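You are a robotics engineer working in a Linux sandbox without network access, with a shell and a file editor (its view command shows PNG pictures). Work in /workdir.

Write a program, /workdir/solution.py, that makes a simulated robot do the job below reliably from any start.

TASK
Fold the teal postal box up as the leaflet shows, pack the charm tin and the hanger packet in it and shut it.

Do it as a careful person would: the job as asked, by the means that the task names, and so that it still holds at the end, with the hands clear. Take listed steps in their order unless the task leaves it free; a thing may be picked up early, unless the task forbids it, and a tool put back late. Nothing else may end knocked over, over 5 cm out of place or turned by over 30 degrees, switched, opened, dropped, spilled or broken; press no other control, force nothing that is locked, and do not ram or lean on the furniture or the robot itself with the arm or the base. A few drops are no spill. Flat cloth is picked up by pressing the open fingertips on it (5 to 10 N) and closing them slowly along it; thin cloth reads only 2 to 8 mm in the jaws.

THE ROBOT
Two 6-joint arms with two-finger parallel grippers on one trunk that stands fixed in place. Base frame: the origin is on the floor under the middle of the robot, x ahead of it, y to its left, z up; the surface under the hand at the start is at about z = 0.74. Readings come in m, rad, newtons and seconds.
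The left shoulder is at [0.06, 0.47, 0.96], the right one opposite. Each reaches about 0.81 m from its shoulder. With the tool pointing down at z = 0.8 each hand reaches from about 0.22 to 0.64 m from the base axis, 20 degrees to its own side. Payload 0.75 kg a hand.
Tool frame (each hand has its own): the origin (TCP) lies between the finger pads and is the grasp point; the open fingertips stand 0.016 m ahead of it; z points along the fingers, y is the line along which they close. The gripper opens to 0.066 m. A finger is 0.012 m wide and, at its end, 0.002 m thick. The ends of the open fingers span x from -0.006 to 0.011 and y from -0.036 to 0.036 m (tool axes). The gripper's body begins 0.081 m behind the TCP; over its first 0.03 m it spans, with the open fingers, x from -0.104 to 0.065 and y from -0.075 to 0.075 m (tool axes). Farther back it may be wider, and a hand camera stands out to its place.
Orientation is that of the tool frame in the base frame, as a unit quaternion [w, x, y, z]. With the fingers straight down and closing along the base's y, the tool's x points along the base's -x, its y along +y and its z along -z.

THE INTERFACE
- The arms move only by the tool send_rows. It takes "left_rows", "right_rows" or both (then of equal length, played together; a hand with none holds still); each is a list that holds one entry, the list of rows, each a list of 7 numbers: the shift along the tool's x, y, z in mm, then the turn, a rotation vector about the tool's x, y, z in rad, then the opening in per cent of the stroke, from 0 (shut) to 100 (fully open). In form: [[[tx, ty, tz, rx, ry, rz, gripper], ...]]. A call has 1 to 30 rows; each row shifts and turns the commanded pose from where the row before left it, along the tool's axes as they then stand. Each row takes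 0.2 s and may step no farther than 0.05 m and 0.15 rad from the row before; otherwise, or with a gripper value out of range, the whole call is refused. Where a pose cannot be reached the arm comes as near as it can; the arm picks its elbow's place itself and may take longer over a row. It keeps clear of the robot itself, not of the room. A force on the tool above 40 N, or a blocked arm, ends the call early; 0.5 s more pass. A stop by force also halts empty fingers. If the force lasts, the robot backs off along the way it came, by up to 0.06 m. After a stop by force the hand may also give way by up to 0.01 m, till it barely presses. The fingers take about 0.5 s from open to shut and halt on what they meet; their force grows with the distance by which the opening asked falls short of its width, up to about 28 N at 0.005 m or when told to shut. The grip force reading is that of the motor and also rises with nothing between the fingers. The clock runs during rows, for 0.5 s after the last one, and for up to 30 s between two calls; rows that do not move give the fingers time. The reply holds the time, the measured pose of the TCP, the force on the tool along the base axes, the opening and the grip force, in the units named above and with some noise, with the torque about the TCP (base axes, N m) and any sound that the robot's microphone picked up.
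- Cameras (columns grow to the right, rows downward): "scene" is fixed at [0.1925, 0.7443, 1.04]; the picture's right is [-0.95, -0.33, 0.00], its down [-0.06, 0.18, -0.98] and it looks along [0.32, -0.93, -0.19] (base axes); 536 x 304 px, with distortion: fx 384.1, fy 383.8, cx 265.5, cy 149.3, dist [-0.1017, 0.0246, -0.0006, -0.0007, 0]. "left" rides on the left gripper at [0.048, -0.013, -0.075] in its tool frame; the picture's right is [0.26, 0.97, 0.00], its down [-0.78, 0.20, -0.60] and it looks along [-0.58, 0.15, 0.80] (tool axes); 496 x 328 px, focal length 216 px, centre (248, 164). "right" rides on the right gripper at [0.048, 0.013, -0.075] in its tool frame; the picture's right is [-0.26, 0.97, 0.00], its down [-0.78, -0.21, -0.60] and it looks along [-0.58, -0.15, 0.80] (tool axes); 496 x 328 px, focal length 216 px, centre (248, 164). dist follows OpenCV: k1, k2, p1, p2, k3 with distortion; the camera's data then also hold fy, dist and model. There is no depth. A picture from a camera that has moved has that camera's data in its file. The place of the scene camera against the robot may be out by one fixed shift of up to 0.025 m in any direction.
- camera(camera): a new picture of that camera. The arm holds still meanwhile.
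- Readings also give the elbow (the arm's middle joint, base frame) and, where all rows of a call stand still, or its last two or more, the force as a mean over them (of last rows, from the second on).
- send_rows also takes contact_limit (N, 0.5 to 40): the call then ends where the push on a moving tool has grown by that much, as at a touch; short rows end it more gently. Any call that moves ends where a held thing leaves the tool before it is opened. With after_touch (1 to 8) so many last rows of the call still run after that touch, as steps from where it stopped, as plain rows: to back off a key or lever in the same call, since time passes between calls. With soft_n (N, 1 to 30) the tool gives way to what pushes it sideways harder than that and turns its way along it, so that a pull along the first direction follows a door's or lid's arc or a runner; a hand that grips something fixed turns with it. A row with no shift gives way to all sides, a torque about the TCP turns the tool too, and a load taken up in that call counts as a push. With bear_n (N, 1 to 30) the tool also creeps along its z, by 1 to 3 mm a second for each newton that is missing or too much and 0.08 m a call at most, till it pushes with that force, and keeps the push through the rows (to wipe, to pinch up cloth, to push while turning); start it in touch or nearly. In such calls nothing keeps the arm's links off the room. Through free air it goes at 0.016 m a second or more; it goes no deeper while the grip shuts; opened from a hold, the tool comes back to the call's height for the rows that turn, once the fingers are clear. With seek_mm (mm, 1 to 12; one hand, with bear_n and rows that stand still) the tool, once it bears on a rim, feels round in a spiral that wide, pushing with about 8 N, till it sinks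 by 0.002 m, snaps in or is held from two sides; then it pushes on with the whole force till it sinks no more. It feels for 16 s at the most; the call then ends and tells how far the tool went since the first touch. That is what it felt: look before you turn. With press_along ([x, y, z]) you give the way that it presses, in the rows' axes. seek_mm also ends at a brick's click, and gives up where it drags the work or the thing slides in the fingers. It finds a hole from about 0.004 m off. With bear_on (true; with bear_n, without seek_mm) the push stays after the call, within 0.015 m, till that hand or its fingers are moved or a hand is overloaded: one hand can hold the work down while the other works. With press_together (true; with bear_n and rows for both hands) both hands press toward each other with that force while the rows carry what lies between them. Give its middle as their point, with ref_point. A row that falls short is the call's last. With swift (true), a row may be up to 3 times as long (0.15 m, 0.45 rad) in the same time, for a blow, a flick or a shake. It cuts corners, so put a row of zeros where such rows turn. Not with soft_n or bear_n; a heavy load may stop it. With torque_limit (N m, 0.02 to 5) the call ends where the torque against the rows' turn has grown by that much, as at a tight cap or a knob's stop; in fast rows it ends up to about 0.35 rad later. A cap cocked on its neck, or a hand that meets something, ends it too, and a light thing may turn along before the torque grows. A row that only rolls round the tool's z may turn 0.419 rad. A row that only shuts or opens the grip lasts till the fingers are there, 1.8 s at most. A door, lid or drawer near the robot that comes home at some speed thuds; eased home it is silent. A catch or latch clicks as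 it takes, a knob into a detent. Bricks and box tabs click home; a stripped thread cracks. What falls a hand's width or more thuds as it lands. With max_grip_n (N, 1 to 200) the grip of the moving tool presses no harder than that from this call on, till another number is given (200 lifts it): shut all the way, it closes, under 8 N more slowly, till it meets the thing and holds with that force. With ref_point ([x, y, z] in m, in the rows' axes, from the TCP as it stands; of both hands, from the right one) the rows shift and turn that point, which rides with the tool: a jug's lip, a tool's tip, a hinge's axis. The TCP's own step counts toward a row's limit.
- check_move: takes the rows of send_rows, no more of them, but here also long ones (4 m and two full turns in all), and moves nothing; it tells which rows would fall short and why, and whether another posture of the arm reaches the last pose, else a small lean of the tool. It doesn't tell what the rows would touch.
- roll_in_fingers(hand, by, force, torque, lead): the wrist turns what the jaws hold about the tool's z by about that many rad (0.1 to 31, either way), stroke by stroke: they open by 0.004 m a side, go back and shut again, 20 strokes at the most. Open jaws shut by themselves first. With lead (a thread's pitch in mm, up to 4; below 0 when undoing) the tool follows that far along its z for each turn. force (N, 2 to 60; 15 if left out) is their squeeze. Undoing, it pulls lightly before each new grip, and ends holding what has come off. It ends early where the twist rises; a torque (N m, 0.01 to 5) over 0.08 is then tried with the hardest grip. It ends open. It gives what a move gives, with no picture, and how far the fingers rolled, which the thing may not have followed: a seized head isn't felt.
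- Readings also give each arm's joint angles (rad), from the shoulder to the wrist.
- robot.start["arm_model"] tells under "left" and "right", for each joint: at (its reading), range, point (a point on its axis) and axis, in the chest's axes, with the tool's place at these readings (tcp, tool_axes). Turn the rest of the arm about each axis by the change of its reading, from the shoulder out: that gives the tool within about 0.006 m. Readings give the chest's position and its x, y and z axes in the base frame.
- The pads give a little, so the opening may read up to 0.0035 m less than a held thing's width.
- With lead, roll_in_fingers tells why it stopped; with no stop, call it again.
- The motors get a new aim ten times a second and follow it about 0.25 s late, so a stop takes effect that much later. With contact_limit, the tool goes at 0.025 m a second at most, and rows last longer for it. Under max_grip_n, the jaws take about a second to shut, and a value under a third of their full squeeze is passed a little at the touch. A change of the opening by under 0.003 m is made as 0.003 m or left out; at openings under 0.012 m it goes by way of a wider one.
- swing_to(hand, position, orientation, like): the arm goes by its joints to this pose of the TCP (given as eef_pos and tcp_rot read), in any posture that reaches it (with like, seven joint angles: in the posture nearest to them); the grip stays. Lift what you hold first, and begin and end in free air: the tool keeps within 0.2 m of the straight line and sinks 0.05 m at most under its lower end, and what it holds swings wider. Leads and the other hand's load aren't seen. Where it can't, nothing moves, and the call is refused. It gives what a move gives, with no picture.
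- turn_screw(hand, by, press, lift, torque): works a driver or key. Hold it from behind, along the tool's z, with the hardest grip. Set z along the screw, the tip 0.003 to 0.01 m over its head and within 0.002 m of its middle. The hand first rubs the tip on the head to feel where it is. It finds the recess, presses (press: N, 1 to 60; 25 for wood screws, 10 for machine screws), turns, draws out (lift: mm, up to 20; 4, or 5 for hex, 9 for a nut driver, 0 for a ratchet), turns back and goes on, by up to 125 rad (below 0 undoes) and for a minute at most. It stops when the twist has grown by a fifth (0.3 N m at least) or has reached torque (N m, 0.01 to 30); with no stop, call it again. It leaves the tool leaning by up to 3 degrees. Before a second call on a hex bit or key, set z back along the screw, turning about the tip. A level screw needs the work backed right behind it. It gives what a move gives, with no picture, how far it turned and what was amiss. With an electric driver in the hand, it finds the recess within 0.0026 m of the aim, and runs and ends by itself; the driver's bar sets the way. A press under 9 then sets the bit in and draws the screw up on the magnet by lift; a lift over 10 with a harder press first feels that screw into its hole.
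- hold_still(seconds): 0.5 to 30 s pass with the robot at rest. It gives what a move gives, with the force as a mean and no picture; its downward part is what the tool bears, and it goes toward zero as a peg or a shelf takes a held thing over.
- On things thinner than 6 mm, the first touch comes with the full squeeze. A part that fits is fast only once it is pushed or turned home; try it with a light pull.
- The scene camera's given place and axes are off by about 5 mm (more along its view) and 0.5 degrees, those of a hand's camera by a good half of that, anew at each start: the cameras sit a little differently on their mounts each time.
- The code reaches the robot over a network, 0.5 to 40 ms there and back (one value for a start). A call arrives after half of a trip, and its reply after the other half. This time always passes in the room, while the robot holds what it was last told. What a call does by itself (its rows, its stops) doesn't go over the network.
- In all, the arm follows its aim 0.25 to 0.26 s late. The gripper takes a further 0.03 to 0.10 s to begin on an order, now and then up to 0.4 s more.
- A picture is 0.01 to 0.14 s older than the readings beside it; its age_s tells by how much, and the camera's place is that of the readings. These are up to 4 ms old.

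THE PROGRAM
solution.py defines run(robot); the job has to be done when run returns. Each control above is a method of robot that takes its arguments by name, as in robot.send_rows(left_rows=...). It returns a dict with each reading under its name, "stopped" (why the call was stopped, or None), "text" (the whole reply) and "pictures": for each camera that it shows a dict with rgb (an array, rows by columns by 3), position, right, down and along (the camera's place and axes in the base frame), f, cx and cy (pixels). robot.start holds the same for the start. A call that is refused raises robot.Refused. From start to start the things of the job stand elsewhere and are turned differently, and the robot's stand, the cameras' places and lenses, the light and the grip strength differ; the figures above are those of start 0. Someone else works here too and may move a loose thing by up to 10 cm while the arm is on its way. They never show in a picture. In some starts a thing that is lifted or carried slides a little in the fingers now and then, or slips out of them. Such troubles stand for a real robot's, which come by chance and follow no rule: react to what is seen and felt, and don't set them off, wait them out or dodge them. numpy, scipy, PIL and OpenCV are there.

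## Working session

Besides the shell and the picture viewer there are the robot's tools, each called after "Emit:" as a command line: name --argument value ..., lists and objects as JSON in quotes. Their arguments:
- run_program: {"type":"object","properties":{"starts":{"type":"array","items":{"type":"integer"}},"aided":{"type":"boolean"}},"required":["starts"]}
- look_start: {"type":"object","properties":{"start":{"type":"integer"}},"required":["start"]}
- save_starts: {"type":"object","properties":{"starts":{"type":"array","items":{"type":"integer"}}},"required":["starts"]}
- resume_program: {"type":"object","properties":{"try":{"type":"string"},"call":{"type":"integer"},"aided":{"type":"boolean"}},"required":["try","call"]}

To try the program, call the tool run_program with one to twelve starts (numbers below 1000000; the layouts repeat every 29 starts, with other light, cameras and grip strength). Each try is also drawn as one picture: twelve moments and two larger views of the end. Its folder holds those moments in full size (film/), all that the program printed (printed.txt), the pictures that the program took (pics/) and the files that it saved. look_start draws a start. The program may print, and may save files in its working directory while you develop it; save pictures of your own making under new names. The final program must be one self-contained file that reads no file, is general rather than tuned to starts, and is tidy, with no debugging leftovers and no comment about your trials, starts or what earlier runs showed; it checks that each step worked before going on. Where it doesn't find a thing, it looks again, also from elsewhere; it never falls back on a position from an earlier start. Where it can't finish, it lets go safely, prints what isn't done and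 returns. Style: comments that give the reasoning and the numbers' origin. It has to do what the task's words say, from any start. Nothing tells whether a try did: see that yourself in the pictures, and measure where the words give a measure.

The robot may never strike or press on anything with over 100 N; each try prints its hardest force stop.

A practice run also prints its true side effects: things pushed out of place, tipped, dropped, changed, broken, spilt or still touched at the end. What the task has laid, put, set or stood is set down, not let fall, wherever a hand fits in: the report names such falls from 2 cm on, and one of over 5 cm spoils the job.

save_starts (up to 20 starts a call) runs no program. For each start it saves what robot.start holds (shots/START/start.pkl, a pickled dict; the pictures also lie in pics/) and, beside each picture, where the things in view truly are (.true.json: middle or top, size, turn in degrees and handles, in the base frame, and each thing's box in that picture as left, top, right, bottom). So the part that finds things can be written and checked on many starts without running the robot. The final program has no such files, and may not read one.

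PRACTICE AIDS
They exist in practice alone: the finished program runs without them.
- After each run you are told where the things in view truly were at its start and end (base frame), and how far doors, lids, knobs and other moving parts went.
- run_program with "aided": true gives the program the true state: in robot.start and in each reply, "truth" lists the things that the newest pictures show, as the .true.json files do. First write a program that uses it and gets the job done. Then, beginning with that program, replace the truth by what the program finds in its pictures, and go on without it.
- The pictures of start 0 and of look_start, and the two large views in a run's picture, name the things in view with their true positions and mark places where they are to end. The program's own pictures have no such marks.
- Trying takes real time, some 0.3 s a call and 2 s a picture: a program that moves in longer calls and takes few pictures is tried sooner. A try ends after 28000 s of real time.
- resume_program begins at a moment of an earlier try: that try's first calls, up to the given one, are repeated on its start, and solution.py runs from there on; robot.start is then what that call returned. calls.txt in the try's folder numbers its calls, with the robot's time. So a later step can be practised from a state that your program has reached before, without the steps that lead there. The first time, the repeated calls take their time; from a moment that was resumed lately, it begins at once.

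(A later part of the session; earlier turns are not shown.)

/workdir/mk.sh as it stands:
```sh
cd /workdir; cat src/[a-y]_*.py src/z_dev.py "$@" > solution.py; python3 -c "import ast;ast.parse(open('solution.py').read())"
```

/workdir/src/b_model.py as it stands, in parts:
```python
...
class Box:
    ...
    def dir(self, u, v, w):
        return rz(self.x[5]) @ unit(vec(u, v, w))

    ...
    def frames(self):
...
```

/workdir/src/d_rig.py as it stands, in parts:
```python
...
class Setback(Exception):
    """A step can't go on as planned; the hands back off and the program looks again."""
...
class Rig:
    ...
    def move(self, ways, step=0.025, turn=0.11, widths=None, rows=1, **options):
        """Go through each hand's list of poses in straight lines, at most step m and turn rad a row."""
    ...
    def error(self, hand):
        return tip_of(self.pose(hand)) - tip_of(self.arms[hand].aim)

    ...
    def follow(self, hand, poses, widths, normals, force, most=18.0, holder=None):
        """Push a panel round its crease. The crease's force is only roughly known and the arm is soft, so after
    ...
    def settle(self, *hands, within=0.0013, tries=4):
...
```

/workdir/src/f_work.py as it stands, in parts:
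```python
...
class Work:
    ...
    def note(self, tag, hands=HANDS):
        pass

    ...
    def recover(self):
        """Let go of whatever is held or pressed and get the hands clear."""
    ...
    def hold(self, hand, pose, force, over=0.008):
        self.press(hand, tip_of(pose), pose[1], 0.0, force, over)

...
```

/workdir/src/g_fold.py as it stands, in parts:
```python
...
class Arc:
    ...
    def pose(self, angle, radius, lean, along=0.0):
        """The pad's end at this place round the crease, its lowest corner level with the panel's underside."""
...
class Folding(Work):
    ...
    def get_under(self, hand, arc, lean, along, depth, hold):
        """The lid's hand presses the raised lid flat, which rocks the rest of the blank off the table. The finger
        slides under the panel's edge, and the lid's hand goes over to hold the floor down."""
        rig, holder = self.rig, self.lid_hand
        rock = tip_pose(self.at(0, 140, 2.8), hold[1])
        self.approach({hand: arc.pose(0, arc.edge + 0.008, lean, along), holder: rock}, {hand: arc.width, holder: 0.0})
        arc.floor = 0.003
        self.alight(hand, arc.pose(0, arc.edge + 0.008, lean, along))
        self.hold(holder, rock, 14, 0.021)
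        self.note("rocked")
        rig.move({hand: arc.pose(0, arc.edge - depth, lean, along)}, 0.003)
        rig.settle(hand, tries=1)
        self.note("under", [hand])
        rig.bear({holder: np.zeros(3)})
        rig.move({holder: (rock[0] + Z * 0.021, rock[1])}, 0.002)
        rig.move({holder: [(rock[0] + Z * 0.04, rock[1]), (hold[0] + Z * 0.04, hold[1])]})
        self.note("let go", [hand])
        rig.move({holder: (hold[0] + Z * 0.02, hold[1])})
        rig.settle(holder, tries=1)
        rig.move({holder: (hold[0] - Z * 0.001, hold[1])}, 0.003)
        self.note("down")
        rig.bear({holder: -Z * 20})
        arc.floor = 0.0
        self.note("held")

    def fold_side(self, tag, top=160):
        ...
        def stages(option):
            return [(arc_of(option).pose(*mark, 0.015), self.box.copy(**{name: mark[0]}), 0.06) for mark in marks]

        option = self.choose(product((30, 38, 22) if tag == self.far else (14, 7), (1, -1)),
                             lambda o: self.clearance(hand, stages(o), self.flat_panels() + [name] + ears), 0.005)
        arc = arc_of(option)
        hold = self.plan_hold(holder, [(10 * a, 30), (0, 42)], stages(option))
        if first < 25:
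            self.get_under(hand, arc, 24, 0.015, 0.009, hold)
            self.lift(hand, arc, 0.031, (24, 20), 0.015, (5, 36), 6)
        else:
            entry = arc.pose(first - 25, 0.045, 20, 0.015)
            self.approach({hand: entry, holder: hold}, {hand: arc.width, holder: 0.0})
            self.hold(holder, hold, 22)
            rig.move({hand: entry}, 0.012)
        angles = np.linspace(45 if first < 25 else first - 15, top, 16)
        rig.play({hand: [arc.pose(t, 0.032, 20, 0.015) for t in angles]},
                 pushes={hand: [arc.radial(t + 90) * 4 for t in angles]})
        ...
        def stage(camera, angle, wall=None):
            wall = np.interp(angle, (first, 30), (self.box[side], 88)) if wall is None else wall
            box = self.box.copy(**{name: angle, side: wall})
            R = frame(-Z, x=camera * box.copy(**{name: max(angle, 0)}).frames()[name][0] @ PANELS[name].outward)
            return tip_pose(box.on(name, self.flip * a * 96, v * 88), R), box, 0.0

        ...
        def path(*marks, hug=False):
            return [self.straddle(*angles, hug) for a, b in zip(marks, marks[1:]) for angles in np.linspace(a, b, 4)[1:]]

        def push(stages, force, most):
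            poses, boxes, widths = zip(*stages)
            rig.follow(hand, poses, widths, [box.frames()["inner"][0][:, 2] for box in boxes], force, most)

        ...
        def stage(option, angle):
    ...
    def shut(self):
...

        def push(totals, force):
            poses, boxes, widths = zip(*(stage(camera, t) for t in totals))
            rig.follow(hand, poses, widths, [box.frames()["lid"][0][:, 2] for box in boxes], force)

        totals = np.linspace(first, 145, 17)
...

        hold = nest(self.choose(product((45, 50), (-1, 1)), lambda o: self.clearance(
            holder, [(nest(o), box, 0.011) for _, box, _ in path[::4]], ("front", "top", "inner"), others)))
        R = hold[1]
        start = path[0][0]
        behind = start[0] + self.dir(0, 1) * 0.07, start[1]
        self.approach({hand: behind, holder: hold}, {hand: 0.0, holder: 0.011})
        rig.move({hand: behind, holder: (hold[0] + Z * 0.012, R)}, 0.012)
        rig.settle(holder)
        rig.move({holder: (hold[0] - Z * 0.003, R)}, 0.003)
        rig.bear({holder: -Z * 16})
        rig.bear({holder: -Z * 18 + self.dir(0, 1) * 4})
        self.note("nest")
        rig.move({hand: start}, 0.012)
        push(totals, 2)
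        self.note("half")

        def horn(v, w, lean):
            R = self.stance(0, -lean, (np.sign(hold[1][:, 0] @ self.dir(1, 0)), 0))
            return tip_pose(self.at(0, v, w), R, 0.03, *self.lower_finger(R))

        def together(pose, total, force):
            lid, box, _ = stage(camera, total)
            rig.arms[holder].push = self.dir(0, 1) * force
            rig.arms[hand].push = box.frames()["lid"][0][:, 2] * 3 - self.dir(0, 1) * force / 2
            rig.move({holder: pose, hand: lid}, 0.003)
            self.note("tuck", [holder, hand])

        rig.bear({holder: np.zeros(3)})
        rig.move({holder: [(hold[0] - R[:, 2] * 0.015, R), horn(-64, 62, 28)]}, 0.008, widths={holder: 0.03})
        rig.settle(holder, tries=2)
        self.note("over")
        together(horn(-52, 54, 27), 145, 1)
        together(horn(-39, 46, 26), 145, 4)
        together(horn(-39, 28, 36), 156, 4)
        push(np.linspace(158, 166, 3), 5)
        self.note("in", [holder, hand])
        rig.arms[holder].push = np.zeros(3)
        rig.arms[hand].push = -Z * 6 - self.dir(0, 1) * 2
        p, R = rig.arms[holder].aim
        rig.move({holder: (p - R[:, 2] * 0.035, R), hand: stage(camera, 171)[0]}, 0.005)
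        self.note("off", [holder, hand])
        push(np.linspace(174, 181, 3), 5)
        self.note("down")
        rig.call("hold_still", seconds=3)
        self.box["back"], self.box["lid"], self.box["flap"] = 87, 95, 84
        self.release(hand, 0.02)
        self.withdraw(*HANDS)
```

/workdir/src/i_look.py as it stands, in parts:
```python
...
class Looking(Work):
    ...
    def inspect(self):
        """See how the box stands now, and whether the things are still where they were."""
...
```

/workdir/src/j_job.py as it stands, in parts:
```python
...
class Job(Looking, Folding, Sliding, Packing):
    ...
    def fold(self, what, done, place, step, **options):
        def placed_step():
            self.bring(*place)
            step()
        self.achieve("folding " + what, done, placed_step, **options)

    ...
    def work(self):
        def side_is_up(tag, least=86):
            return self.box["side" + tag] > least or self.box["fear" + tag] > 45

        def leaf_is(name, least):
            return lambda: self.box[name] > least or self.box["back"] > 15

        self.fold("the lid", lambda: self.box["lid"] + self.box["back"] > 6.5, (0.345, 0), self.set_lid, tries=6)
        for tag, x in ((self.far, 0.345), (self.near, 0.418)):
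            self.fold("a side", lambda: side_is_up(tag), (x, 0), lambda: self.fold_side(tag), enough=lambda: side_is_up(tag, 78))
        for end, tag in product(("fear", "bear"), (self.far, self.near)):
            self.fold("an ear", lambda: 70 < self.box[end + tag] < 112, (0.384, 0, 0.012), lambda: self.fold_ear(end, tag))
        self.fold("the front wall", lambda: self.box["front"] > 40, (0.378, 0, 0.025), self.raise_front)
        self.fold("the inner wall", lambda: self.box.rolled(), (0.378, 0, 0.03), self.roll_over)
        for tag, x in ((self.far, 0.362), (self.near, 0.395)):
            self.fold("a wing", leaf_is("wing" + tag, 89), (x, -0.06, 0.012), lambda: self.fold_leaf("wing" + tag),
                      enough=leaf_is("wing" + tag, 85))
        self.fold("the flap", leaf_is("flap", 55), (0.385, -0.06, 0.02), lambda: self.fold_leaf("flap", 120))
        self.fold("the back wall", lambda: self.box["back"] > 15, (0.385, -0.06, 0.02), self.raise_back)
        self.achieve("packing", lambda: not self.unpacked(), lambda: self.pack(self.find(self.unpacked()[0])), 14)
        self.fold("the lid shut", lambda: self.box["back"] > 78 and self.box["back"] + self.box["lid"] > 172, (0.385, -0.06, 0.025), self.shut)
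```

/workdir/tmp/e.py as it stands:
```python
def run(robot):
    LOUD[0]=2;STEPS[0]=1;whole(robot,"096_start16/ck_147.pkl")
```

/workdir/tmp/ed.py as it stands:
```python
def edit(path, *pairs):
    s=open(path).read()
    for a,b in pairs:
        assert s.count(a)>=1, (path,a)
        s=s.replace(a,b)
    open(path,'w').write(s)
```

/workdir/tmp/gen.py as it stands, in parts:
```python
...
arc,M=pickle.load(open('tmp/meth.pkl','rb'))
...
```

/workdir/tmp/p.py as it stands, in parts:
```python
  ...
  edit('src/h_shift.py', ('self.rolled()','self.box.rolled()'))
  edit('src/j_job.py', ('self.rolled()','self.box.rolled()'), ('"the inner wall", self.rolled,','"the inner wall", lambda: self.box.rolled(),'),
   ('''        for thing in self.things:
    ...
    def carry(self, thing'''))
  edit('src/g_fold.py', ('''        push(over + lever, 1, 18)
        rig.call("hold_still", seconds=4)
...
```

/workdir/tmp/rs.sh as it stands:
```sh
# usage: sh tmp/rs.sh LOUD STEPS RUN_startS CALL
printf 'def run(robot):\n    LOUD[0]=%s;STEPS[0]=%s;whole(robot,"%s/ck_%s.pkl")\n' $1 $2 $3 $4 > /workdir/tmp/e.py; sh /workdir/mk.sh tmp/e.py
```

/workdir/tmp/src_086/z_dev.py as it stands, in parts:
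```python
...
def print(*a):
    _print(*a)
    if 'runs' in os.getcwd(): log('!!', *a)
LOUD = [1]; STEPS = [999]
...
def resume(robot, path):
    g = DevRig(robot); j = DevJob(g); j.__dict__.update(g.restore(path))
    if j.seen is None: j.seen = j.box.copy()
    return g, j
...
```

```bash
cd /workdir; cat runs/097_start16/log.txt | cut -c1-220; ls runs/097_start16 | grep v0; python3 tmp/vv.py 97 $(ls runs/097_start16 | grep v0 | sed 's/v0*//;s/.pkl//' | sed -n '3p;4p;7p;8p') -c 2 -s 1.3
```

```text
== folding a side #147
  chose (30, 1) 0.012
  chose ((10, 30), 35, 0, -90) 0.018
rocked #161 L [  1.9 139.2   4.5] e[ 1.9 -0.8  0.3] F[ -2   2 -11] F [ 97.6 -13.3  19.2] e[0.7 1.7 0.7] F[-2 -2  1] tilt7
under  #164 F [ 82.2 -17.1  18.6] e[ 2.2 -2.1  0. ] F[ 0  1 -1] (0.336 -0.009 0) lid=9 tilt8
let go #168 F [ 77.8 -13.9  19.5] e[-2.2  1.1  0.9] F[ 2  1 -1] (0.327 -0.006 -2) 
down   #172 L [ 9.6 28.8  4.2] e[-0.4 -1.2  2.4] F[ 1 -2 -4] F [ 77.9 -13.6  20.3] e[-2.1  1.5  1.8] F[ 2  1 -2] 
held   #174 L [10.5 28.5  3.9] e[ 0.5 -1.5  2.1] F[  0   0 -22] F [ 77.9 -13.5  20.6] e[-2.1  1.6  2.1] F[ 2  2 -2] 
loaded #176 F [61.1 -3.6 20.7] e[-18.9  11.4   2.2] F[ 2  2 -3] 
lifted #178 F [53.1  7.3 26.6] e[-21.   10.9  -5.1] F[-1 -3  3] 
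!! folding a side: the finger has slipped off the card's edge
  inspect #184 (0.325 0.008 -1)  | m0.86 [ 5.7 -1.1] -0.4 
== folding a side #184
!! UNFINISHED dev limit
v0150.pkl
v0161.pkl
v0164.pkl
v0168.pkl
v0172.pkl
v0174.pkl
v0176.pkl
v0178.pkl
v0182.pkl
v0183.pkl
v0184.pkl
```

View /workdir/tmp/m.png

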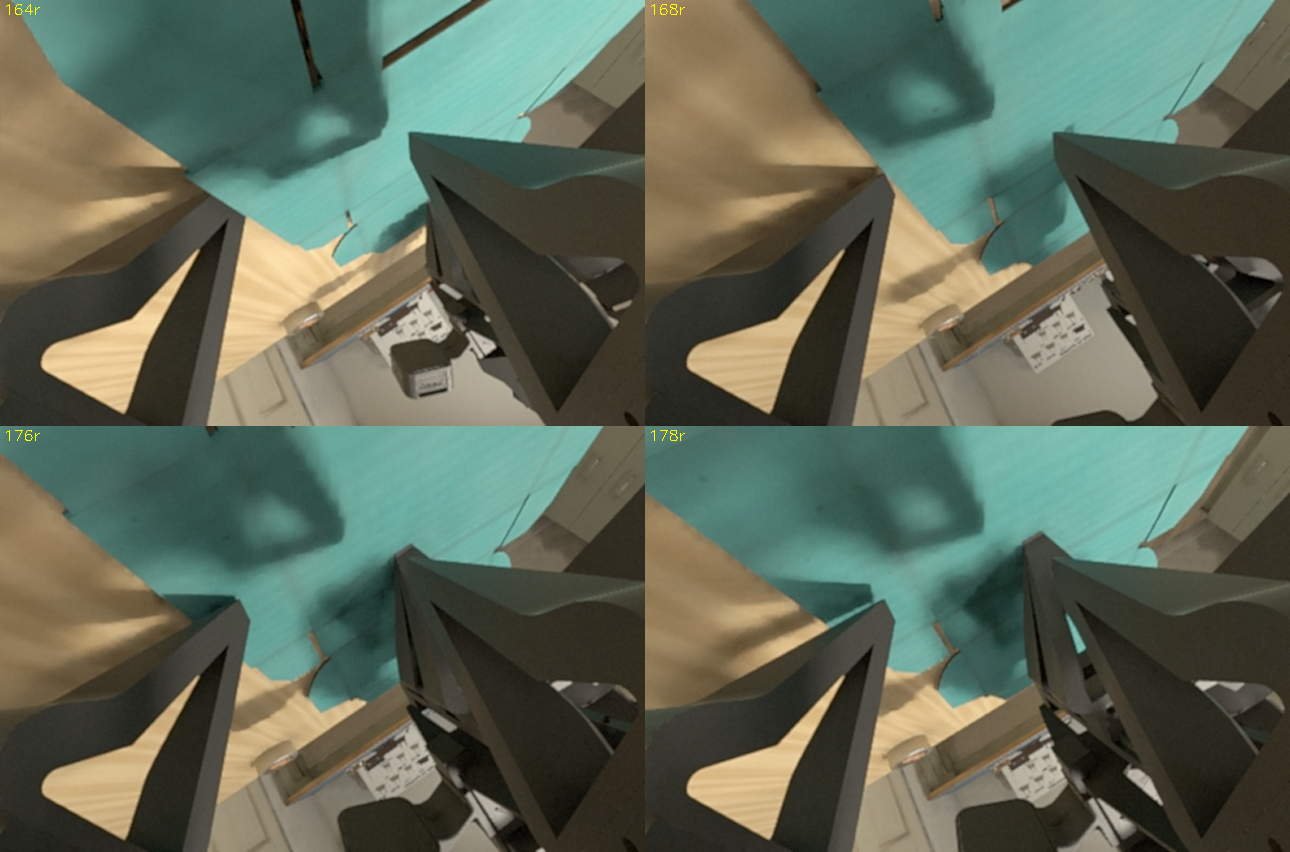

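```bash
cd /workdir; sh tmp/rs.sh 2 1 096_start16 905
```

```text
(no output)
```

Emit:
resume_program --try "096_start16" --call 905 --aided true

```text
start 16: the program ran to its end; ended at 1469 s after 66 calls; force stops 0; side effects: none; picture: runs/098_start16/film.png
truly, at the start (base frame, m): teal postal box middle [0.429, -0.033, 0.741], turned -19.0 degrees; charm tin middle [0.423, 0.239, 0.748], turned 85.0 degrees; teal postal box inside top [0.429, -0.032, 0.743], turned -19.0 degrees; hanger packet middle [0.356, -0.368, 0.748], turned 169.0 degrees; teal postal box left back ear middle [0.362, 0.067, 0.741], turned to 0.0 degrees (shut 90.0, open 0.0); teal postal box left lid wing middle [0.395, 0.131, 0.741], turned to 0.0 degrees (shut 90.0, open 0.0); teal postal box left side middle [0.338, -0.002, 0.741], turned to 0.0 degrees (shut 90.0, open 0.0); teal postal box back wall middle [0.453, 0.037, 0.741], turned to -0.0 degrees (shut 90.0, open 0.0); teal postal box lid middle [0.475, 0.101, 0.741], turned to -0.0 degrees (shut 90.0, open 0.0); teal postal box lid flap middle [0.496, 0.162, 0.741], turned to 0.0 degrees (shut 90.0, open 0.0); teal postal box left front ear middle [0.314, -0.073, 0.741], turned to -0.0 degrees (shut 90.0, open 0.0); teal postal box inner wall middle [0.39, -0.146, 0.741], turned to 0.0 degrees (shut 90.0, open 0.0); teal postal box wall top middle [0.397, -0.125, 0.741], turned to -0.0 degrees (shut 90.0, open 0.0); teal postal box front wall middle [0.405, -0.103, 0.741], turned to -0.0 degrees (shut 90.0, open 0.0); teal postal box right lid wing middle [0.557, 0.076, 0.741], turned to 0.0 degrees (shut 90.0, open 0.0); teal postal box right back ear middle [0.543, 0.005, 0.741], turned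 to 0.0 degrees (shut 90.0, open 0.0)
truly, at the end (base frame, m): teal postal box inside top [0.388, -0.082, 0.743], turned 2.0 degrees; teal postal box wall top middle [0.389, -0.135, 0.781], turned to 87.6 degrees (shut 90.0, open 0.0); teal postal box front wall middle [0.389, -0.138, 0.761], turned to 89.2 degrees (shut 90.0, open 0.0); teal postal box lid flap middle [0.389, -0.126, 0.764], turned to 85.6 degrees (shut 90.0, open 0.0); teal postal box inner wall middle [0.389, -0.131, 0.762], turned to 91.4 degrees (shut 90.0, open 0.0); teal postal box back wall middle [0.386, -0.028, 0.761], turned to 86.9 degrees (shut 90.0, open 0.0); teal postal box lid middle [0.387, -0.076, 0.78], turned to 93.7 degrees (shut 90.0, open 0.0); teal postal box right side middle [0.464, -0.081, 0.761], turned to 90.7 degrees (shut 90.0, open 0.0); teal postal box left side middle [0.311, -0.086, 0.761], turned to 91.0 degrees (shut 90.0, open 0.0); box leaflet middle [0.758, -0.089, 0.873], turned -101.0 degrees; glass cabochon middle [0.45, -0.6, 0.758], turned -90.0 degrees; inked core middle [0.53, -0.6, 0.76], turned -90.0 degrees
truly, parts that move: teal postal box left back ear turns from 90 (shut) to 0 (open) degrees: 0 at the start, -73.6 to 152.8 on the way, 89.3 at the end; teal postal box left lid wing turns from 90 (shut) to 0 (open) degrees: 0 at the start, 0 to 172 on the way, 102 at the end; teal postal box left side turns from 90 (shut) to 0 (open) degrees: 0 at the start, 0 to 158.9 on the way, 91 at the end; teal postal box back wall turns from 90 (shut) to 0 (open) degrees: -0 at the start, -0.9 to 90.7 on the way, 86.9 at the end; teal postal box lid turns from 90 (shut) to 0 (open) degrees: -0 at the start, -0 to 93.7 on the way, 93.7 at the end;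 teal postal box lid flap turns from 90 (shut) to 0 (open) degrees: 0 at the start, 0 to 120 on the way, 85.6 at the end; teal postal box left front ear turns from 90 (shut) to 0 (open) degrees: -0 at the start, -73.6 to 152.7 on the way, 89.5 at the end; teal postal box inner wall turns from 90 (shut) to 0 (open) degrees: 0 at the start, 0 to 108.7 on the way, 91.4 at the end
DONE
```

```bash
cd /workdir; cat runs/098_start16/log.txt | cut -c1-220; ls runs/098_start16 | grep v0 | tr '\n' ' '
```

```text
== folding the lid shut #905
  chose -1 0.026
  chose (45, -1) 0.012
nest   #915 L [ -1.5 207.4  51. ] e[-1.6 -2.5  4.6] F[ 3 -2 -7] F [  0.2 -51.3  36.2] e[0.2 3.2 1.2] F[ -2   1 -16] top=86 inner=93 tilt1
     k2 #920 e[-3.8 -0.9  3.4] push[0. 0. 0.] w0/0 back=36 lid=17 tilt1
     k5 #924 e[-1.8 -0.7  3.1] push[0. 0. 0.] w0/0 back=49 lid=22 tilt1
     k8 #928 e[-0.7  0.2  4.4] push[0. 0. 0.] w0/0 top=88 inner=91 back=64 lid=25 tilt2
     k11 #932 e[-3.5 -2.   5.2] push[-0. -1. -1.] w0/0 back=83 tilt1
     k14 #936 e[-1.7 -1.4  4.7] push[-0. -3. -2.] w0/0 back=91 lid=39 bearR=90 tilt1
half   #939 L [-1.5  6.8 77.6] e[-1.6 -1.4  3.5] F[ 2 -7 -9] F [ -0.2 -51.4  36. ] e[-0.2  3.1  1. ] F[ -1   1 -17] lid=53 tilt1
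over   #944 L [-4.3  5.4 76.1] e[-4.4 -2.9  2. ] F[ 2 -5 -7] F [ -0.8 -77.3  53.8] e[-0.8 -0.  -1.1] F[ 0 -1  1] (0.389 -0.076 2) 
tuck   #946 F [  0.2 -64.8  47.8] e[0.2 0.5 0.6] F[0 1 0] L [-4.5  5.  76.8] e[-4.6 -3.3  2.7] F[ 2 -4 -5] flap=79 
tuck   #948 F [  0.3 -50.   40.4] e[0.3 2.5 1. ] F[-1  2  1] L [-3.8  4.1 78.2] e[-3.9 -4.1  4.1] F[ 1 -4 -5] (0.390 -0.079 2) lid=51 flap=116 
tuck   #950 F [ -0.4 -45.8  19.4] e[-0.4  5.3  0.2] F[-4 -3  6] L [-3.7 -0.8 69.9] e[-3.8 -3.6  4.9] F[ 2 -5 -7] (0.389 -0.076 2) lid=62 
     k2 #955 e[-4.3  0.6 -1.7] push[ -0.  -2. -10.] w0/0 back=86 lid=82 flap=114 
in     #956 F [ -1.6 -47.5  16.2] e[-1.6  3.6 -3. ] F[-5 -3  9] L [-4.2  0.  54.4] e[-4.3  0.6 -1.7] F[  3  -7 -11] 
off    #958 F [ -0.5 -69.5  43.9] e[-0.5  2.2 -3.6] F[-5 -7 10] L [-7.1 -6.3 54.4] e[-7.1 -4.6  2.9] F[ 3 -3 -9] (0.387 -0.084 2) flap=91 
     k2 #962 e[-7.7 -2.9  0.9] push[-0.  0. -6.] w0/0 lid=93 flap=86 
down   #963 L [-7.6 -5.7 43. ] e[-7.7 -2.9  0.9] F[ 4 -3 -8] F [ -0.9 -69.9  44.1] e[-0.9  1.8 -3.4] F[-4 -6  8] 
  inspect #971  | m0.84 [5.5 1.1] -0.5 top~80 inner~99 lid~86 wingR~107
!! DONE
v0908.pkl v0915.pkl v0920.pkl v0924.pkl v0928.pkl v0932.pkl v0936.pkl v0939.pkl v0944.pkl v0946.pkl v0948.pkl v0950.pkl v0955.pkl v0956.pkl v0958.pkl v0962.pkl v0963.pkl v0969.pkl v0970.pkl v0971.pkl 
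```

```bash
cd /workdir; cat src/b_model.py | sed -n 1,208p
```

```text
# ---------------------------------------------------------------- the box as a chain of panels
TABLE = 0.740
CARD = 0.0028


def _mirror(half):
    return half + [(-u, v) for u, v in half[::-1]]


def _panels():
    out = {"base": (None, (0, 0), (0, 1), _mirror([(76.5, -54.2), (76.5, 54.2)])),
           "front": ("base", (0, -54.2), (0, -1), _mirror([(77.5, -93.2), (77.5, -54.2)])),
           "top": ("front", (0, -93.2), (0, -1), _mirror([(74, -99.9), (74, -93.2)])),
           "inner": ("top", (0, -99.9), (0, -1), _mirror([(71, -137), (74, -99.9)])),
           "back": ("base", (0, 54.2), (0, 1), _mirror([(76.5, 54.2), (76.5, 93.1)])),
           "lid": ("back", (0, 93.1), (0, 1), _mirror([(72, 93.1), (72, 191.1)])),
           "flap": ("lid", (0, 191.1), (0, 1), _mirror([(66.7, 191.1), (55.5, 221.3)]))}
    for tag, s in (("R", 1), ("L", -1)):
        def own(pts):
            return [(s * u, v) for u, v in pts[::s]]
        out["side" + tag] = ("base", (s * 76.5, 0), (s, 0),
                             own([(76.5, -50.7), (115.5, -50.7), (115.5, 50.7), (76.5, 50.7)]))
        out["fear" + tag] = ("side" + tag, (s * 96.7, -50.7), (0, -1),
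                             own([(79.3, -100), (104, -100), (113.8, -81), (113.8, -50.7), (79.3, -50.7)]))
        out["bear" + tag] = ("side" + tag, (s * 96.7, 50.7), (0, 1),
                             own([(79.3, 50.7), (113.8, 50.7), (113.8, 78), (104, 97), (79.3, 97)]))
        out["wing" + tag] = ("lid", (s * 72, 142), (s, 0),
                             own([(72, 97), (80, 101.5), (89.5, 109.5), (103.8, 133), (103.8, 171.3), (72, 185)]))
    return out


class Panel:
    def __init__(self, name, parent, hinge, outward, outline):
        self.name, self.parent = name, parent
        self.hinge = vec(*hinge, 0) / 1000
        self.outward = vec(*outward, 0)
        self.axis = np.cross(self.outward, Z)
        self.corners = np.array([(u, v, 0) for u, v in outline], float) / 1000
        along = np.roll(self.corners, -1, 0) - self.corners
        self.lengths = np.linalg.norm(along, axis=1)
        self.along = along / self.lengths[:, None]
        self.normals = np.cross(self.along, Z)
        self.planes = np.vstack([self.normals, Z, -Z])
        self.limits = np.r_[(self.normals * self.corners).sum(1), CARD / 2, CARD / 2]

    def covers(self, points):
        return (points @ self.planes[:-2].T <= self.limits[:-2]).all(-1)

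    def strike(self, R, t, origin, rays):
        """How near each ray meets the panel (1 / ray lengths; 0 or less: not at all), and whether on teal."""
        normals = self.planes @ R.T
        gaps = self.limits - normals @ (origin - t) + 1e-9
        if gaps.min() > 0:
            return np.zeros(rays.shape[1:]), np.zeros(rays.shape[1:], bool)
        nearness = np.tensordot((normals / gaps[:, None]).astype(rays.dtype), rays, 1)
        entry = nearness[gaps < 0].min(0)
        return entry * (entry > nearness[gaps > 0].max(0)), ~(nearness[(gaps < 0) & self.cut] == entry).any(0)


def _mark_cut_faces(panels):
    """An edge is a crease where another panel lies beyond its middle; elsewhere it shows the brown cut card."""
    for panel in panels.values():
        beyond = panel.corners + panel.along * panel.lengths[:, None] / 2 + panel.normals * 0.0005
        panel.cut = np.r_[~np.any([other.covers(beyond) for other in panels.values()], 0), False, False]
    return panels


PANELS = _mark_cut_faces({name: Panel(name, *data) for name, data in _panels().items()})
HINGES = [name for name in PANELS if name != "base"]


LATCHED = dict(front=89, top=80, inner=99, sideR=91, sideL=91, fearR=89, fearL=89)


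def lineage(name):
    return [] if name == "base" else lineage(PANELS[name].parent) + [name]


class Box:
    """Pose of the floor panel's middle (x, y, z, two small tilts, yaw) and the creases' angles."""

    def __init__(self, x, y, yaw):
        self.x = np.zeros(6 + len(HINGES))
        self.x[:6] = x, y, TABLE + CARD / 2, 0, 0, yaw

    def copy(self, **angles):
        other = Box(0, 0, 0)
        other.x = self.x.copy()
        for name, deg in angles.items():
            other[name] = deg
        return other

    def __getitem__(self, name):
        return np.degrees(self.x[6 + HINGES.index(name)])

    def __setitem__(self, name, deg):
        self.x[6 + HINGES.index(name)] = np.radians(deg)

    @property
    def R(self):
        return expm(vec(self.x[3], self.x[4], 0)) @ rz(self.x[5])

    def at(self, u, v, w):
        """Base-frame point from millimetres along, across and above the table."""
        return vec(self.x[0], self.x[1], TABLE) + rz(self.x[5]) @ vec(u, v, w) / 1000

    def dir(self, u, v, w):
        return rz(self.x[5]) @ unit(vec(u, v, w))

    def local(self, p):
        return (np.asarray(p) - vec(self.x[0], self.x[1], TABLE)) @ rz(self.x[5]) * 1000

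    def frames(self):
        out = {"base": (self.R, self.x[:3])}
        for name, angle in zip(HINGES, self.x[6:]):
            panel = PANELS[name]
            R, t = out[panel.parent]
            turn = expm(panel.axis * angle)
            out[name] = (R @ turn, t + R @ (panel.hinge - turn @ panel.hinge))
        return out

    def rolled(self):
        """The front wall stands by itself only with the inner wall's tabs in their slots."""
        return self["front"] > 80 and self["top"] + self["inner"] > 165

    def corners(self):
        return np.vstack([t + PANELS[name].corners @ R.T for name, (R, t) in self.frames().items()])

    def on(self, name, u, v, w=0):
        """Where the point (u, v) of the flat blank now is, w mm off the panel's inner face side."""
        R, t = self.frames()[name]
        return t + R @ vec(u, v, w) / 1000

    def __str__(self):
        return "(%.4f %.4f %.1f) " % (self.x[0], self.x[1], np.degrees(self.x[5])) + " ".join(
            "%s=%.0f" % (n, self[n]) for n in HINGES if abs(self[n]) > 1.5)


def _edge_samples(step=0.005):
    rows = []
    for k, panel in enumerate(PANELS.values()):
        for a, d, n, length in zip(panel.corners, panel.along, panel.normals, panel.lengths):
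            count = int(length / step)
            for s in (np.arange(count) + 0.5) / max(count, 1):
                u, v, _ = point = a + d * length * s
                jut = 0 if v > -0.1369 else 0.002 if 0.025 < abs(u) < 0.059 else -0.001
                rows.append([k, *point, *d, *(n * jut)])
    rows = np.array(rows)
    return rows[:, 0].astype(int), rows[:, 1:4], rows[:, 4:7], rows[:, 7:10]


EDGE_PANEL, EDGE_POINT, EDGE_ALONG, EDGE_JUT = _edge_samples()
MOVES = np.array([[hinge in lineage(name) for hinge in HINGES] for name in PANELS])


def cast(frames, origin, rays):
    """How near each ray meets the box, and whether on teal."""
    rays = np.ascontiguousarray(np.moveaxis(rays, -1, 0), np.float32)
    nearest, teal = np.zeros(rays.shape[1:]), np.zeros(rays.shape[1:], bool)
    for name, (R, t) in frames.items():
        near, face = PANELS[name].strike(R, t, origin, rays)
        teal = np.where(near > nearest, face, teal)
        nearest = np.maximum(near, nearest)
    return nearest, teal


# ---------------------------------------------------------------- the fingers
def finger(width, side, back=False):
    """Corners of one finger's tapering end in the tool frame; with back, of the whole finger."""
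    pts = [(x, y, 16.1) for x in (-1.4, 8.1) for y in (0.1, 2.8)]
    pts += [(x, y, -30) for x in (-17.9, 17.9) for y in (4.55, 21.3)]
    if back:
        pts += [(x, y, -52) for x in (-22, 31) for y in (4.5, 25)]
        pts += [(x, y, -74) for x in (-20, 20) for y in (4.5, 25)]
    pts = np.array(pts) / 1000
    pts[:, 1] = side * (pts[:, 1] + width / 2)
    return pts


def cuboid(x, y, z):
    return np.array([(a, b, c) for a in x for b in y for c in z]) / 1000


HAND_BODY = [cuboid((-24, 24), (-75, 75), (-112, -74)), cuboid((-104, -20), (-30, 30), (-150, -100)),
             cuboid((20, 65), (-28, 28), (-100, -68)), cuboid((-32, 32), (-35, 35), (-230, -110))]


def skin(corners, step=0.012):
    """Points all over a block whose eight corners are listed as cuboid lists them."""
    block = corners.reshape(2, 2, 2, 3)
    counts = [int(np.linalg.norm(np.diff(block, axis=k), axis=-1).max() / step) + 2 for k in range(3)]
    s = np.stack(np.meshgrid(*(np.linspace(0, 1, n) for n in counts)), -1).reshape(-1, 3)
    s = s[((s == 0) | (s == 1)).any(1)]
    return np.einsum("ni,nj,nk,ijkc->nc", *(np.column_stack([1 - t, t]) for t in s.T), block)


BODY_SKIN = np.vstack([skin(part) for part in HAND_BODY])


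@lru_cache(maxsize=None)
def _shut_finger_skin(side, step):
    return np.vstack([skin(finger(0, side, True)[k:k + 8], step if k == 0 else 0.008) for k in (0, 4, 8)])


def finger_skin(width, sides=(-1, 1), step=0.006):
    return np.vstack([_shut_finger_skin(s, step) + Y * s * width / 2 for s in sides])
```

```bash
cd /workdir; python3 - <<'E'
import sys; sys.path.insert(0,'tmp')
from ed import edit
edit('src/g_fold.py',
("""        rig.settle(holder)
        rig.move({holder: (hold[0] - Z * 0.003, R)}, 0.003)
""","""        rig.settle(holder, hand)
        rig.move({holder: (hold[0] - Z * 0.003, R)}, 0.003)
"""),
("""        def push(totals, force):
            poses, boxes, widths = zip(*(stage(camera, t) for t in totals))
            rig.follow(hand, poses, widths, [box.frames()["lid"][0][:, 2] for box in boxes], force)
""","""        def push(totals, force, most=18):
            poses, boxes, widths = zip(*(stage(camera, t) for t in totals))
            normals = [box.frames()["lid"][0][:, 2] for box in boxes]
            rig.follow(hand, poses, widths, normals, force, most)
            return -rig.error(hand) @ normals[-1]
"""),
("""        together(horn(-39, 46, 26), 145, 4)
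        together(horn(-39, 28, 36), 156, 4)
        push(np.linspace(158, 166, 3), 5)
        self.note("in", [holder, hand])
        rig.arms[holder].push = np.zeros(3)
        rig.arms[hand].push = -Z * 6 - self.dir(0, 1) * 2
        p, R = rig.arms[holder].aim
        rig.move({holder: (p - R[:, 2] * 0.035, R), hand: stage(camera, 171)[0]}, 0.005)
        self.note("off", [holder, hand])
        push(np.linspace(174, 181, 3), 5)
""","""        together(horn(-39, 46, 26), 145, 4)
        together(horn(-38, 30, 35), 154, 2)
        together(horn(-40, 31, 44), 160, -1)
        for out in (0.003, 0.003, None):
            if push((164, 168), 5, 14) < 0.003:
                break
            if out is None:
                raise Setback("the flap doesn't slide in")
            p, R = rig.arms[holder].aim
            rig.move({holder: (p - R[:, 2] * out, R)}, 0.002)
        self.note("in", [holder, hand])
        rig.arms[holder].push = np.zeros(3)
        p, R = rig.arms[holder].aim
        rig.move({holder: (p - R[:, 2] * 0.02, R), hand: stage(camera, 172)[0]}, 0.004)
        rig.move({holder: (p - R[:, 2] * 0.06, R)}, 0.012)
        self.note("off", [holder, hand])
        push(np.linspace(174, 181, 3), 5, 14)
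"""),
("""        rig.move({hand: arc.pose(0, arc.edge - depth, lean, along)}, 0.003)
        rig.settle(hand, tries=1)
""","""        rig.move({hand: arc.pose(0, arc.edge - depth, lean, along)}, 0.003)
"""),
("""            self.get_under(hand, arc, 24, 0.015, 0.009, hold)
""","""            # Rocked up, the edge stands this high; a finger that reaches deeper than fits under it shoves the blank away.
            height = 0.108 * np.sin(np.radians(self.box["lid"] + self.box["back"]))
            self.get_under(hand, arc, 24, 0.015, np.clip(height * np.tan(np.radians(24)), 0.006, 0.01), hold)
"""))
edit('src/j_job.py',
("""        self.fold("the lid", lambda: self.box["lid"] + self.box["back"] > 6.5, (0.345, 0), self.set_lid, tries=6)
""","""        self.fold("the lid", lambda: lid_is_up(10), (0.345, 0), self.set_lid, tries=6, enough=lambda: lid_is_up(6.5))
"""),
("""        def leaf_is(name, least):""","""        def lid_is_up(least):
            return self.box["lid"] + self.box["back"] > least or self.box["side" + self.far] > 25

        def leaf_is(name, least):"""),
("""lambda: self.fold_side(tag), enough=""","""lambda: self.fold_side(tag), tries=6, enough="""))
E
cat > tmp/e.py <<'E'
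def run(robot):
    LOUD[0]=2;STEPS[0]=1
    g,j=resume(robot,"096_start16/ck_905.pkl")
    j.box.x[:2]+=j.dir(0,1)[:2]*0.003
    try: j.shut()
    except Setback as s: print(s); j.recover()
    j.inspect()
E
sh mk.sh tmp/e.py
```

```text
(no output)
```

Emit:
resume_program --try "096_start16" --call 905 --aided true

```text
start 16: the program crashed; ended at 1482 s after 76 calls; force stops 0; side effects: none; picture: runs/099_start16/film.png
truly, at the start (base frame, m): teal postal box middle [0.429, -0.033, 0.741], turned -19.0 degrees; charm tin middle [0.423, 0.239, 0.748], turned 85.0 degrees; teal postal box inside top [0.429, -0.032, 0.743], turned -19.0 degrees; hanger packet middle [0.356, -0.368, 0.748], turned 169.0 degrees; teal postal box left back ear middle [0.362, 0.067, 0.741], turned to 0.0 degrees (shut 90.0, open 0.0); teal postal box left lid wing middle [0.395, 0.131, 0.741], turned to 0.0 degrees (shut 90.0, open 0.0); teal postal box left side middle [0.338, -0.002, 0.741], turned to 0.0 degrees (shut 90.0, open 0.0); teal postal box back wall middle [0.453, 0.037, 0.741], turned to -0.0 degrees (shut 90.0, open 0.0); teal postal box lid middle [0.475, 0.101, 0.741], turned to -0.0 degrees (shut 90.0, open 0.0); teal postal box lid flap middle [0.496, 0.162, 0.741], turned to 0.0 degrees (shut 90.0, open 0.0); teal postal box left front ear middle [0.314, -0.073, 0.741], turned to -0.0 degrees (shut 90.0, open 0.0); teal postal box inner wall middle [0.39, -0.146, 0.741], turned to 0.0 degrees (shut 90.0, open 0.0); teal postal box wall top middle [0.397, -0.125, 0.741], turned to -0.0 degrees (shut 90.0, open 0.0); teal postal box front wall middle [0.405, -0.103, 0.741], turned to -0.0 degrees (shut 90.0, open 0.0); teal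 postal box right lid wing middle [0.557, 0.076, 0.741], turned to 0.0 degrees (shut 90.0, open 0.0); teal postal box right back ear middle [0.543, 0.005, 0.741], turned to 0.0 degrees (shut 90.0, open 0.0)
truly, at the end (base frame, m): teal postal box middle [0.396, -0.113, 0.741], turned 2.0 degrees; charm tin middle [0.363, -0.111, 0.751], turned 84.0 degrees; teal postal box inside top [0.396, -0.112, 0.743], turned 2.0 degrees; hanger packet middle [0.428, -0.11, 0.751], turned -179.0 degrees; teal postal box lid flap middle [0.394, -0.054, 0.874], turned to 70.4 degrees (shut 90.0, open 0.0); teal postal box left lid wing middle [0.325, -0.054, 0.823], turned to 102.7 degrees (shut 90.0, open 0.0); teal postal box lid middle [0.393, -0.037, 0.821], turned to 41.1 degrees (shut 90.0, open 0.0); teal postal box right lid wing middle [0.463, -0.048, 0.823], turned to 102.7 degrees (shut 90.0, open 0.0); teal postal box wall top middle [0.399, -0.164, 0.781], turned to 80.9 degrees (shut 90.0, open 0.0); teal postal box front wall middle [0.399, -0.168, 0.761], turned to 89.3 degrees (shut 90.0, open 0.0); teal postal box inner wall middle [0.398, -0.161, 0.762], turned to 98.0 degrees (shut 90.0, open 0.0); teal postal box left back ear middle [0.341, -0.065, 0.76], turned to 89.1 degrees (shut 90.0, open 0.0); teal postal box back wall middle [0.394, -0.047, 0.757], turned to 51.6 degrees (shut 90.0, open 0.0); teal postal box left side middle [0.32, -0.117, 0.761], turned to 91.0 degrees (shut 90.0, open 0.0); teal postal box right back ear middle [0.448, -0.06, 0.761], turned to 88.7 degrees (shut 90.0, open 0.0); teal postal box right side middle [0.473, -0.11, 0.761], turned to 90.7 degrees (shut 90.0, open 0.0)
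truly, parts that move: teal postal box left back ear turns from 90 (shut) to 0 (open) degrees: 0 at the start, 0 to 90.1 on the way, 89.1 at the end; teal postal box left lid wing turns from 90 (shut) to 0 (open) degrees: 0 at the start, 0 to 102.7 on the way, 102.7 at the end; teal postal box left side turns from 90 (shut) to 0 (open) degrees: 0 at the start, 0 to 91 on the way, 91 at the end; teal postal box back wall turns from 90 (shut) to 0 (open) degrees: -0 at the start, -0 to 90.7 on the way, 51.6 at the end; teal postal box lid turns from 90 (shut) to 0 (open) degrees: -0 at the start, -0 to 73 on the way, 41.1 at the end; teal postal box lid flap turns from 90 (shut) to 0 (open) degrees: 0 at the start, 0 to 111.6 on the way, 70.4 at the end; teal postal box left front ear turns from 90 (shut) to 0 (open) degrees: -0 at the start, -0 to -0 on the way, -0 at the end; teal postal box inner wall turns from 90 (shut) to 0 (open) degrees: 0 at the start, 0 to 100.5 on the way, 98 at the end
the flap doesn't slide in
Traceback (most recent call last):
  File "solution.py", line 2399, in run
    j.inspect()
    ~~~~~~~~~^^
  File "solution.py", line 2355, in inspect
    Job.inspect(self)
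    ~~~~~~~~~~~^^^^^^
  File "solution.py", line 1985, in inspect
    raise Setback("the box isn't to be made out")
<run_path>.Setback: the box isn't to be made out
```

```bash
cd /workdir; cat runs/099_start16/log.txt | cut -c1-220 | tail -n +8
```

```text
     k14 #936 e[-1.7 -1.   3.9] push[-0. -3. -2.] w0/0 back=91 lid=40 bearR=90 
half   #939 L [-1.8  7.2 77.4] e[-1.9 -1.1  3.3] F[ 3 -8 -9] F [  3.3 -54.5  38. ] e[ 3.3 -0.   3. ] F[  0   5 -21] lid=53 
over   #944 L [-3.4  6.1 76.6] e[-3.5 -2.2  2.5] F[ 2 -6 -8] F [ -0.6 -76.9  54.4] e[-0.6  0.3 -0.5] F[0 0 1] front=89 
tuck   #946 F [ -1.4 -64.2  47.2] e[-1.4  1.2  0. ] F[1 1 0] L [-3.8  5.4 77.6] e[-3.9 -2.8  3.5] F[ 3 -5 -6] (0.394 -0.072 3) flap=77 
tuck   #948 F [ -1.1 -50.3  39.9] e[-1.1  2.2  0.5] F[0 3 0] L [-3.2  4.9 78.4] e[-3.3 -3.3  4.3] F[ 2 -5 -6] lid=51 flap=112 
tuck   #950 F [ -0.6 -48.3  20.5] e[-0.6  2.  -0.9] F[-2 -1  4] L [-2.9  1.5 71.7] e[-3.  -2.2  5. ] F[ 4 -7 -8] lid=60 flap=109 
tuck   #952 F [  0.2 -50.8  17.8] e[ 0.2  0.  -2.8] F[-3 -5  6] L [-2.4 -1.6 69.6] e[-2.4 -2.8  8.1] F[  4  -7 -11] (0.395 -0.074 3) top=80 inner=99 lid=62 flap=98 
!! the flap doesn't slide in
  second look (0.4026 -0.1663 361.7) front=89 top=80 inner=99 back=22 lid=22 flap=74 sideR=91 fearR=89 bearR=88 wingR=98 sideL=91 fearL=89 wingL=91 0.38
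```

```bash
cd /workdir; cat src/i_look.py src/c_state.py
```

```text
# ---------------------------------------------------------------- looking
class Looking(Work):
    def views(self, cameras):
        views = [self.rig.look(camera) for camera in cameras]
        for view in views:
            self.rig.eyes.mask(view)
        return views

    def overview(self):
        """Pictures of the whole table from over the leaflet's top."""
        views = []
        for tilt, width in ((-20, STROKE), (-5, 0.03), (10, STROKE), (25, STROKE)):
            self.rig.travel({h: (vec(0.30, -SIGN[h] * 0.17, 1.06), rot(Y, -tilt) @ DOWN) for h in HANDS}, dict.fromkeys(HANDS, width))
            views += self.views(HANDS)
        return views + self.views(["scene"])

    def look_pose(self, hand, target, toward, distance, heading=0.0, between_fingers=False):
        """The camera this far from target. It sees it on its axis, or 12 degrees off the fingers' line, over their tips."""
        t, axes = self.rig.eyes.mount(hand)
        R = frame(-toward, y=rot(Z, heading) @ Y) @ (frame(axes[:, 2], y=Y).T if between_fingers else rot(Y, 12))
        return target + unit(toward) * distance - R @ t, R

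    def close_views(self, hand):
        """Eight pictures of the blank from low down in unlike postures, which tell the joints' offsets apart."""
        rig, random, side, views = self.rig, np.random.default_rng(0), -SIGN[hand], []
        rig.travel({self.other(hand): (vec(0.28, -side * 0.3, 1.06), DOWN)})
        for _ in range(400):
            target = self.box.at(0, 42, 0) + vec(*random.uniform(-0.06, 0.06, 2), 0)
            toward = vec(random.uniform(-0.7, 0.4), side * random.uniform(-0.1, 0.9), 1)
            pose = self.look_pose(hand, target, toward, random.uniform(0.17, 0.28), -side * random.uniform(-20, 130))
            if len(views) < 8 and joint_margin(hand, pose) > 0.2 and all(
                    self.room(hand, step, STROKE) > 0.012 and step[0][2] > TABLE + 0.075 for step in rig.route(hand, pose)[::-1]):
                rig.travel({hand: pose}, {hand: STROKE})
                views += self.views([hand])
        return views

    def survey(self):
        """Find the blank, the table and the things, and calibrate arms and cameras on the blank's known outline."""
        rig, eyes = self.rig, self.rig.eyes
        views = self.overview()
        for hand in HANDS:
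            eyes.fit_mount(hand, [view for view in views if view.camera == hand])
        for _ in range(3):
            for view in views:
                eyes.mask(view)
            self.box = eyes.fit(views, search_blank(views)[1], spread(0.02, 5), (25, 18, 12, 8), (0.004, 0.02), True)
            self.box = eyes.fit(views, self.box, spread(0.02, 5), learn=True)
            if self.box.match > 0.7:
                self.site = Site(views, self.box)
                close = self.close_views("left") + self.close_views("right")
                self.box = eyes.fit(views + close, self.box, spread(0.02, 5), (18, 12, 8, 5, 3, 2, 2), learn=True)
                self.surveyed(views + close)
                if self.box.match > 0.8:
                    self.site, self.seen = Site(views, self.box), self.box.copy()
                    for thing in self.things:
                        self.search(thing, views[:-1])
                    return
            eyes.x = eyes.mean.copy()
            views = self.overview()
        raise Unfinished("finding the blank")

    def search(self, thing, views, near=None, half=(0.24, 0.5), least=0.6):
        def allowed(points):
            return self.site.inside(points) > -0.01

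        floor = TABLE + (CARD if near is not None and self.packed(thing) else 0)
        score, place, turn = search_thing(thing, views, (0.42, 0) if near is None else near, half, allowed, floor)
        if score > least:
            thing.place, thing.turn = place, turn
        self.searched(thing, score, place, turn)
        return score > least

    def find(self, thing):
        """Make sure that the thing's place is known."""
        if thing.place is None and not self.search(thing, self.overview()[:-1], least=0.5):
            raise Setback("the %s isn't to be seen" % thing.name)
        return thing

    def spot(self, thing, hand):
        """The thing's place as the hand over it sees it."""
        views = self.views([hand])
        for other in self.things:
            if other is not thing and self.packed(other) and self.packed(thing) and not self.search(other, views, other.place, 0.03, 0.5):
                other.place = None
        if not self.search(thing, views, thing.place, 0.03, 0.5):
            thing.place = None
            raise Setback("the %s isn't where it was" % thing.name)

    def look_round(self, again=False):
        """Pictures of the box: along it from both ends, or, at a second look, across it from the robot's side."""
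        corners, poses = self.box.corners(), {}
        target = (corners.min(0) + corners.max(0)) / 2
        for h in HANDS:
            side = -SIGN[h]
            options = [self.look_pose(h, target, vec(-0.45 - back, side * 0.55, 1), 0.34) if again else
                       self.look_pose(h, target, vec(-0.05 - 0.2 * side - back, side * 0.8, 1), 0.31, -side * 90, True)
                       for back in (0, -0.1, 0.1, -0.2, 0.2, -0.3, 0.3, 0.45, 0.6)]
            poses[h] = max(options, key=lambda pose: min(self.room(h, pose, STROKE), 0.015))
        self.rig.travel(poses, dict.fromkeys(HANDS, STROKE))
        return self.views(HANDS if again else HANDS + ("scene",))

    def inspect(self):
        """See how the box stands now, and whether the things are still where they were."""
        eyes, seen, expected = self.rig.eyes, self.seen, self.box
        views = self.look_round()
        self.box = read_box(eyes, views, seen, expected)
        if self.box.match < 0.75 or np.abs(self.box.x - expected.x)[6:].max() > 0.3 or np.abs(self.box.x - expected.x)[:2].max() > 0.05:
            views += self.look_round(True)
            self.box = read_box(eyes, views, seen, self.box)
        if self.box.match < 0.65:
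            found = expected.copy()
            found.x[:6] = search_blank(views, expected)[1].x[:6]
            self.box = max(self.box, read_box(eyes, views, seen, found), key=lambda box: box.match)
        if self.box.match < 0.5:
            self.box = expected
            raise Setback("the box isn't to be made out")
        for thing in self.things:
            if self.packed(thing, seen):
                thing.place, thing.turn = self.box.at(*seen.local(thing.place)), thing.turn + self.box.x[5] - seen.x[5]
            elif thing.place is not None:
                self.search(thing, [view for view in views if view.camera != "scene"], thing.place, 0.11, 0.7)
        self.seen = self.box.copy()

    def glance(self, hand):
        """Make sure that nobody has moved the box while the hand was on its way."""
        views = self.views([hand])
        moved = shift_to_fit(views, self.box, (16, 8, 4))
        self.glanced(moved, agreement(views, moved, 2) - agreement(views, self.box, 2))
        if np.abs(moved.corners() - self.box.corners()).max() > 0.007 and agreement(views, moved, 2) > agreement(views, self.box, 2) + 1500:
            raise Setback("the box has been moved")

    def glanced(self, moved, gain):
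        pass


# ---------------------------------------------------------------- reading the box's state from pictures
def agreement(views, box, stride=1):
    frames = box.frames()
    return sum(view.agreement(frames, stride) for view in views)


def shift_to_fit(views, box, steps):
    """Shift and turn the box on the table, by these steps in mm, for as long as it then covers more teal."""
    for step in steps:
        stride = 4 if step > 8 else 2
        best, turn = agreement(views, box, stride), step / 150
        for _ in range(6):
            options = []
            for du, dv, dyaw in np.vstack([np.eye(3), -np.eye(3)]):
                options.append(box.copy())
                options[-1].x[:2] = box.at(du * step + dyaw * turn * 40, dv * step, 0)[:2]
                options[-1].x[5] += dyaw * turn
            scores = [agreement(views, option, stride) for option in options]
            if max(scores) <= best:
                break
            best, box = max(scores), options[np.argmax(scores)]
    return box


RESTS = {"front": [dict(front=f, top=t, inner=i) for f, t, i in ((50, 3, 1), (50, 57, 35), (50, 57, 60), (88, 95, 62), (89, 80, 99))],
         "back": [dict(back=b, lid=l) for b, l in ((0, 14), (17, 27), (35, 40), (52, 55), (87, 70), (87, 95))]}


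def swing_to_fit(views, box, name):
    """Try one crease at all its angles, also with the next panel of its chain keeping its direction."""
    angles = np.arange(-60 if "ear" in name else 0, 130, 5.0)
    options = [box.copy(**rest) for rest in RESTS.get(name, [])] + [box.copy(**{name: angle}) for angle in angles]
    for child in ("top", "inner", "lid", "flap"):
        if PANELS[child].parent == name:
            both = box[name] + box[child]
            options += [box.copy(**{name: angle, child: both - angle}) for angle in angles if -5 < both - angle < 125]
    options.sort(key=lambda option: -agreement(views, option, 2))
    options = [option.copy(**{name: option[name] + d}) for option in options[:3] for d in (-1.7, 0, 1.7)]
    return max([box] + options, key=lambda option: agreement(views, option) + 15 * len(views) * (option is box))


def read_box(eyes, views, before, expected):
    """The box's state after a step that was to take it from before to expected, and may have ended anywhere."""
    def blend(place, share):
        box = place.copy()
        box.x[6:] = before.x[6:] + (expected.x[6:] - before.x[6:]) * share
        return box

    def refine(box):
        fixed = [name for name in HINGES if abs(box[name]) < 1.5 and abs(expected[name]) < 1.5]
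        if box.rolled():
            box, fixed = box.copy(**LATCHED), fixed + list(LATCHED)
        return eyes.fit(views, box, spread(0.005, 2, 3, **dict.fromkeys(fixed, 0.3)), (5, 3, 2, 2))

    box = max((blend(place, share) for place in (before, expected) for share in (0, 0.5, 1)), key=lambda b: agreement(views, b, 4))
    box = shift_to_fit(views, box, (32, 16, 8, 4))
    box = max((blend(box, share) for share in np.linspace(0, 1, 11)), key=lambda b: agreement(views, b, 2))
    box = refine(shift_to_fit(views, box, (4, 2)))
    doubtful = {name for name in HINGES if abs(box[name] - expected[name]) > 8}
    for _ in range(3):
        doubtful.update(*(lineage(name) for name in HINGES if box.matches[name] < 0.5))
        swung = box
        for name in HINGES:
            if name in doubtful and not (before.rolled() and name in LATCHED and box.matches["front"] + box.matches["inner"] > 0.5):
                swung = swing_to_fit(views, swung, name)
        if np.abs(swung.x - box.x).max() < 0.05:
            break
        box = refine(swung)
    return box
```

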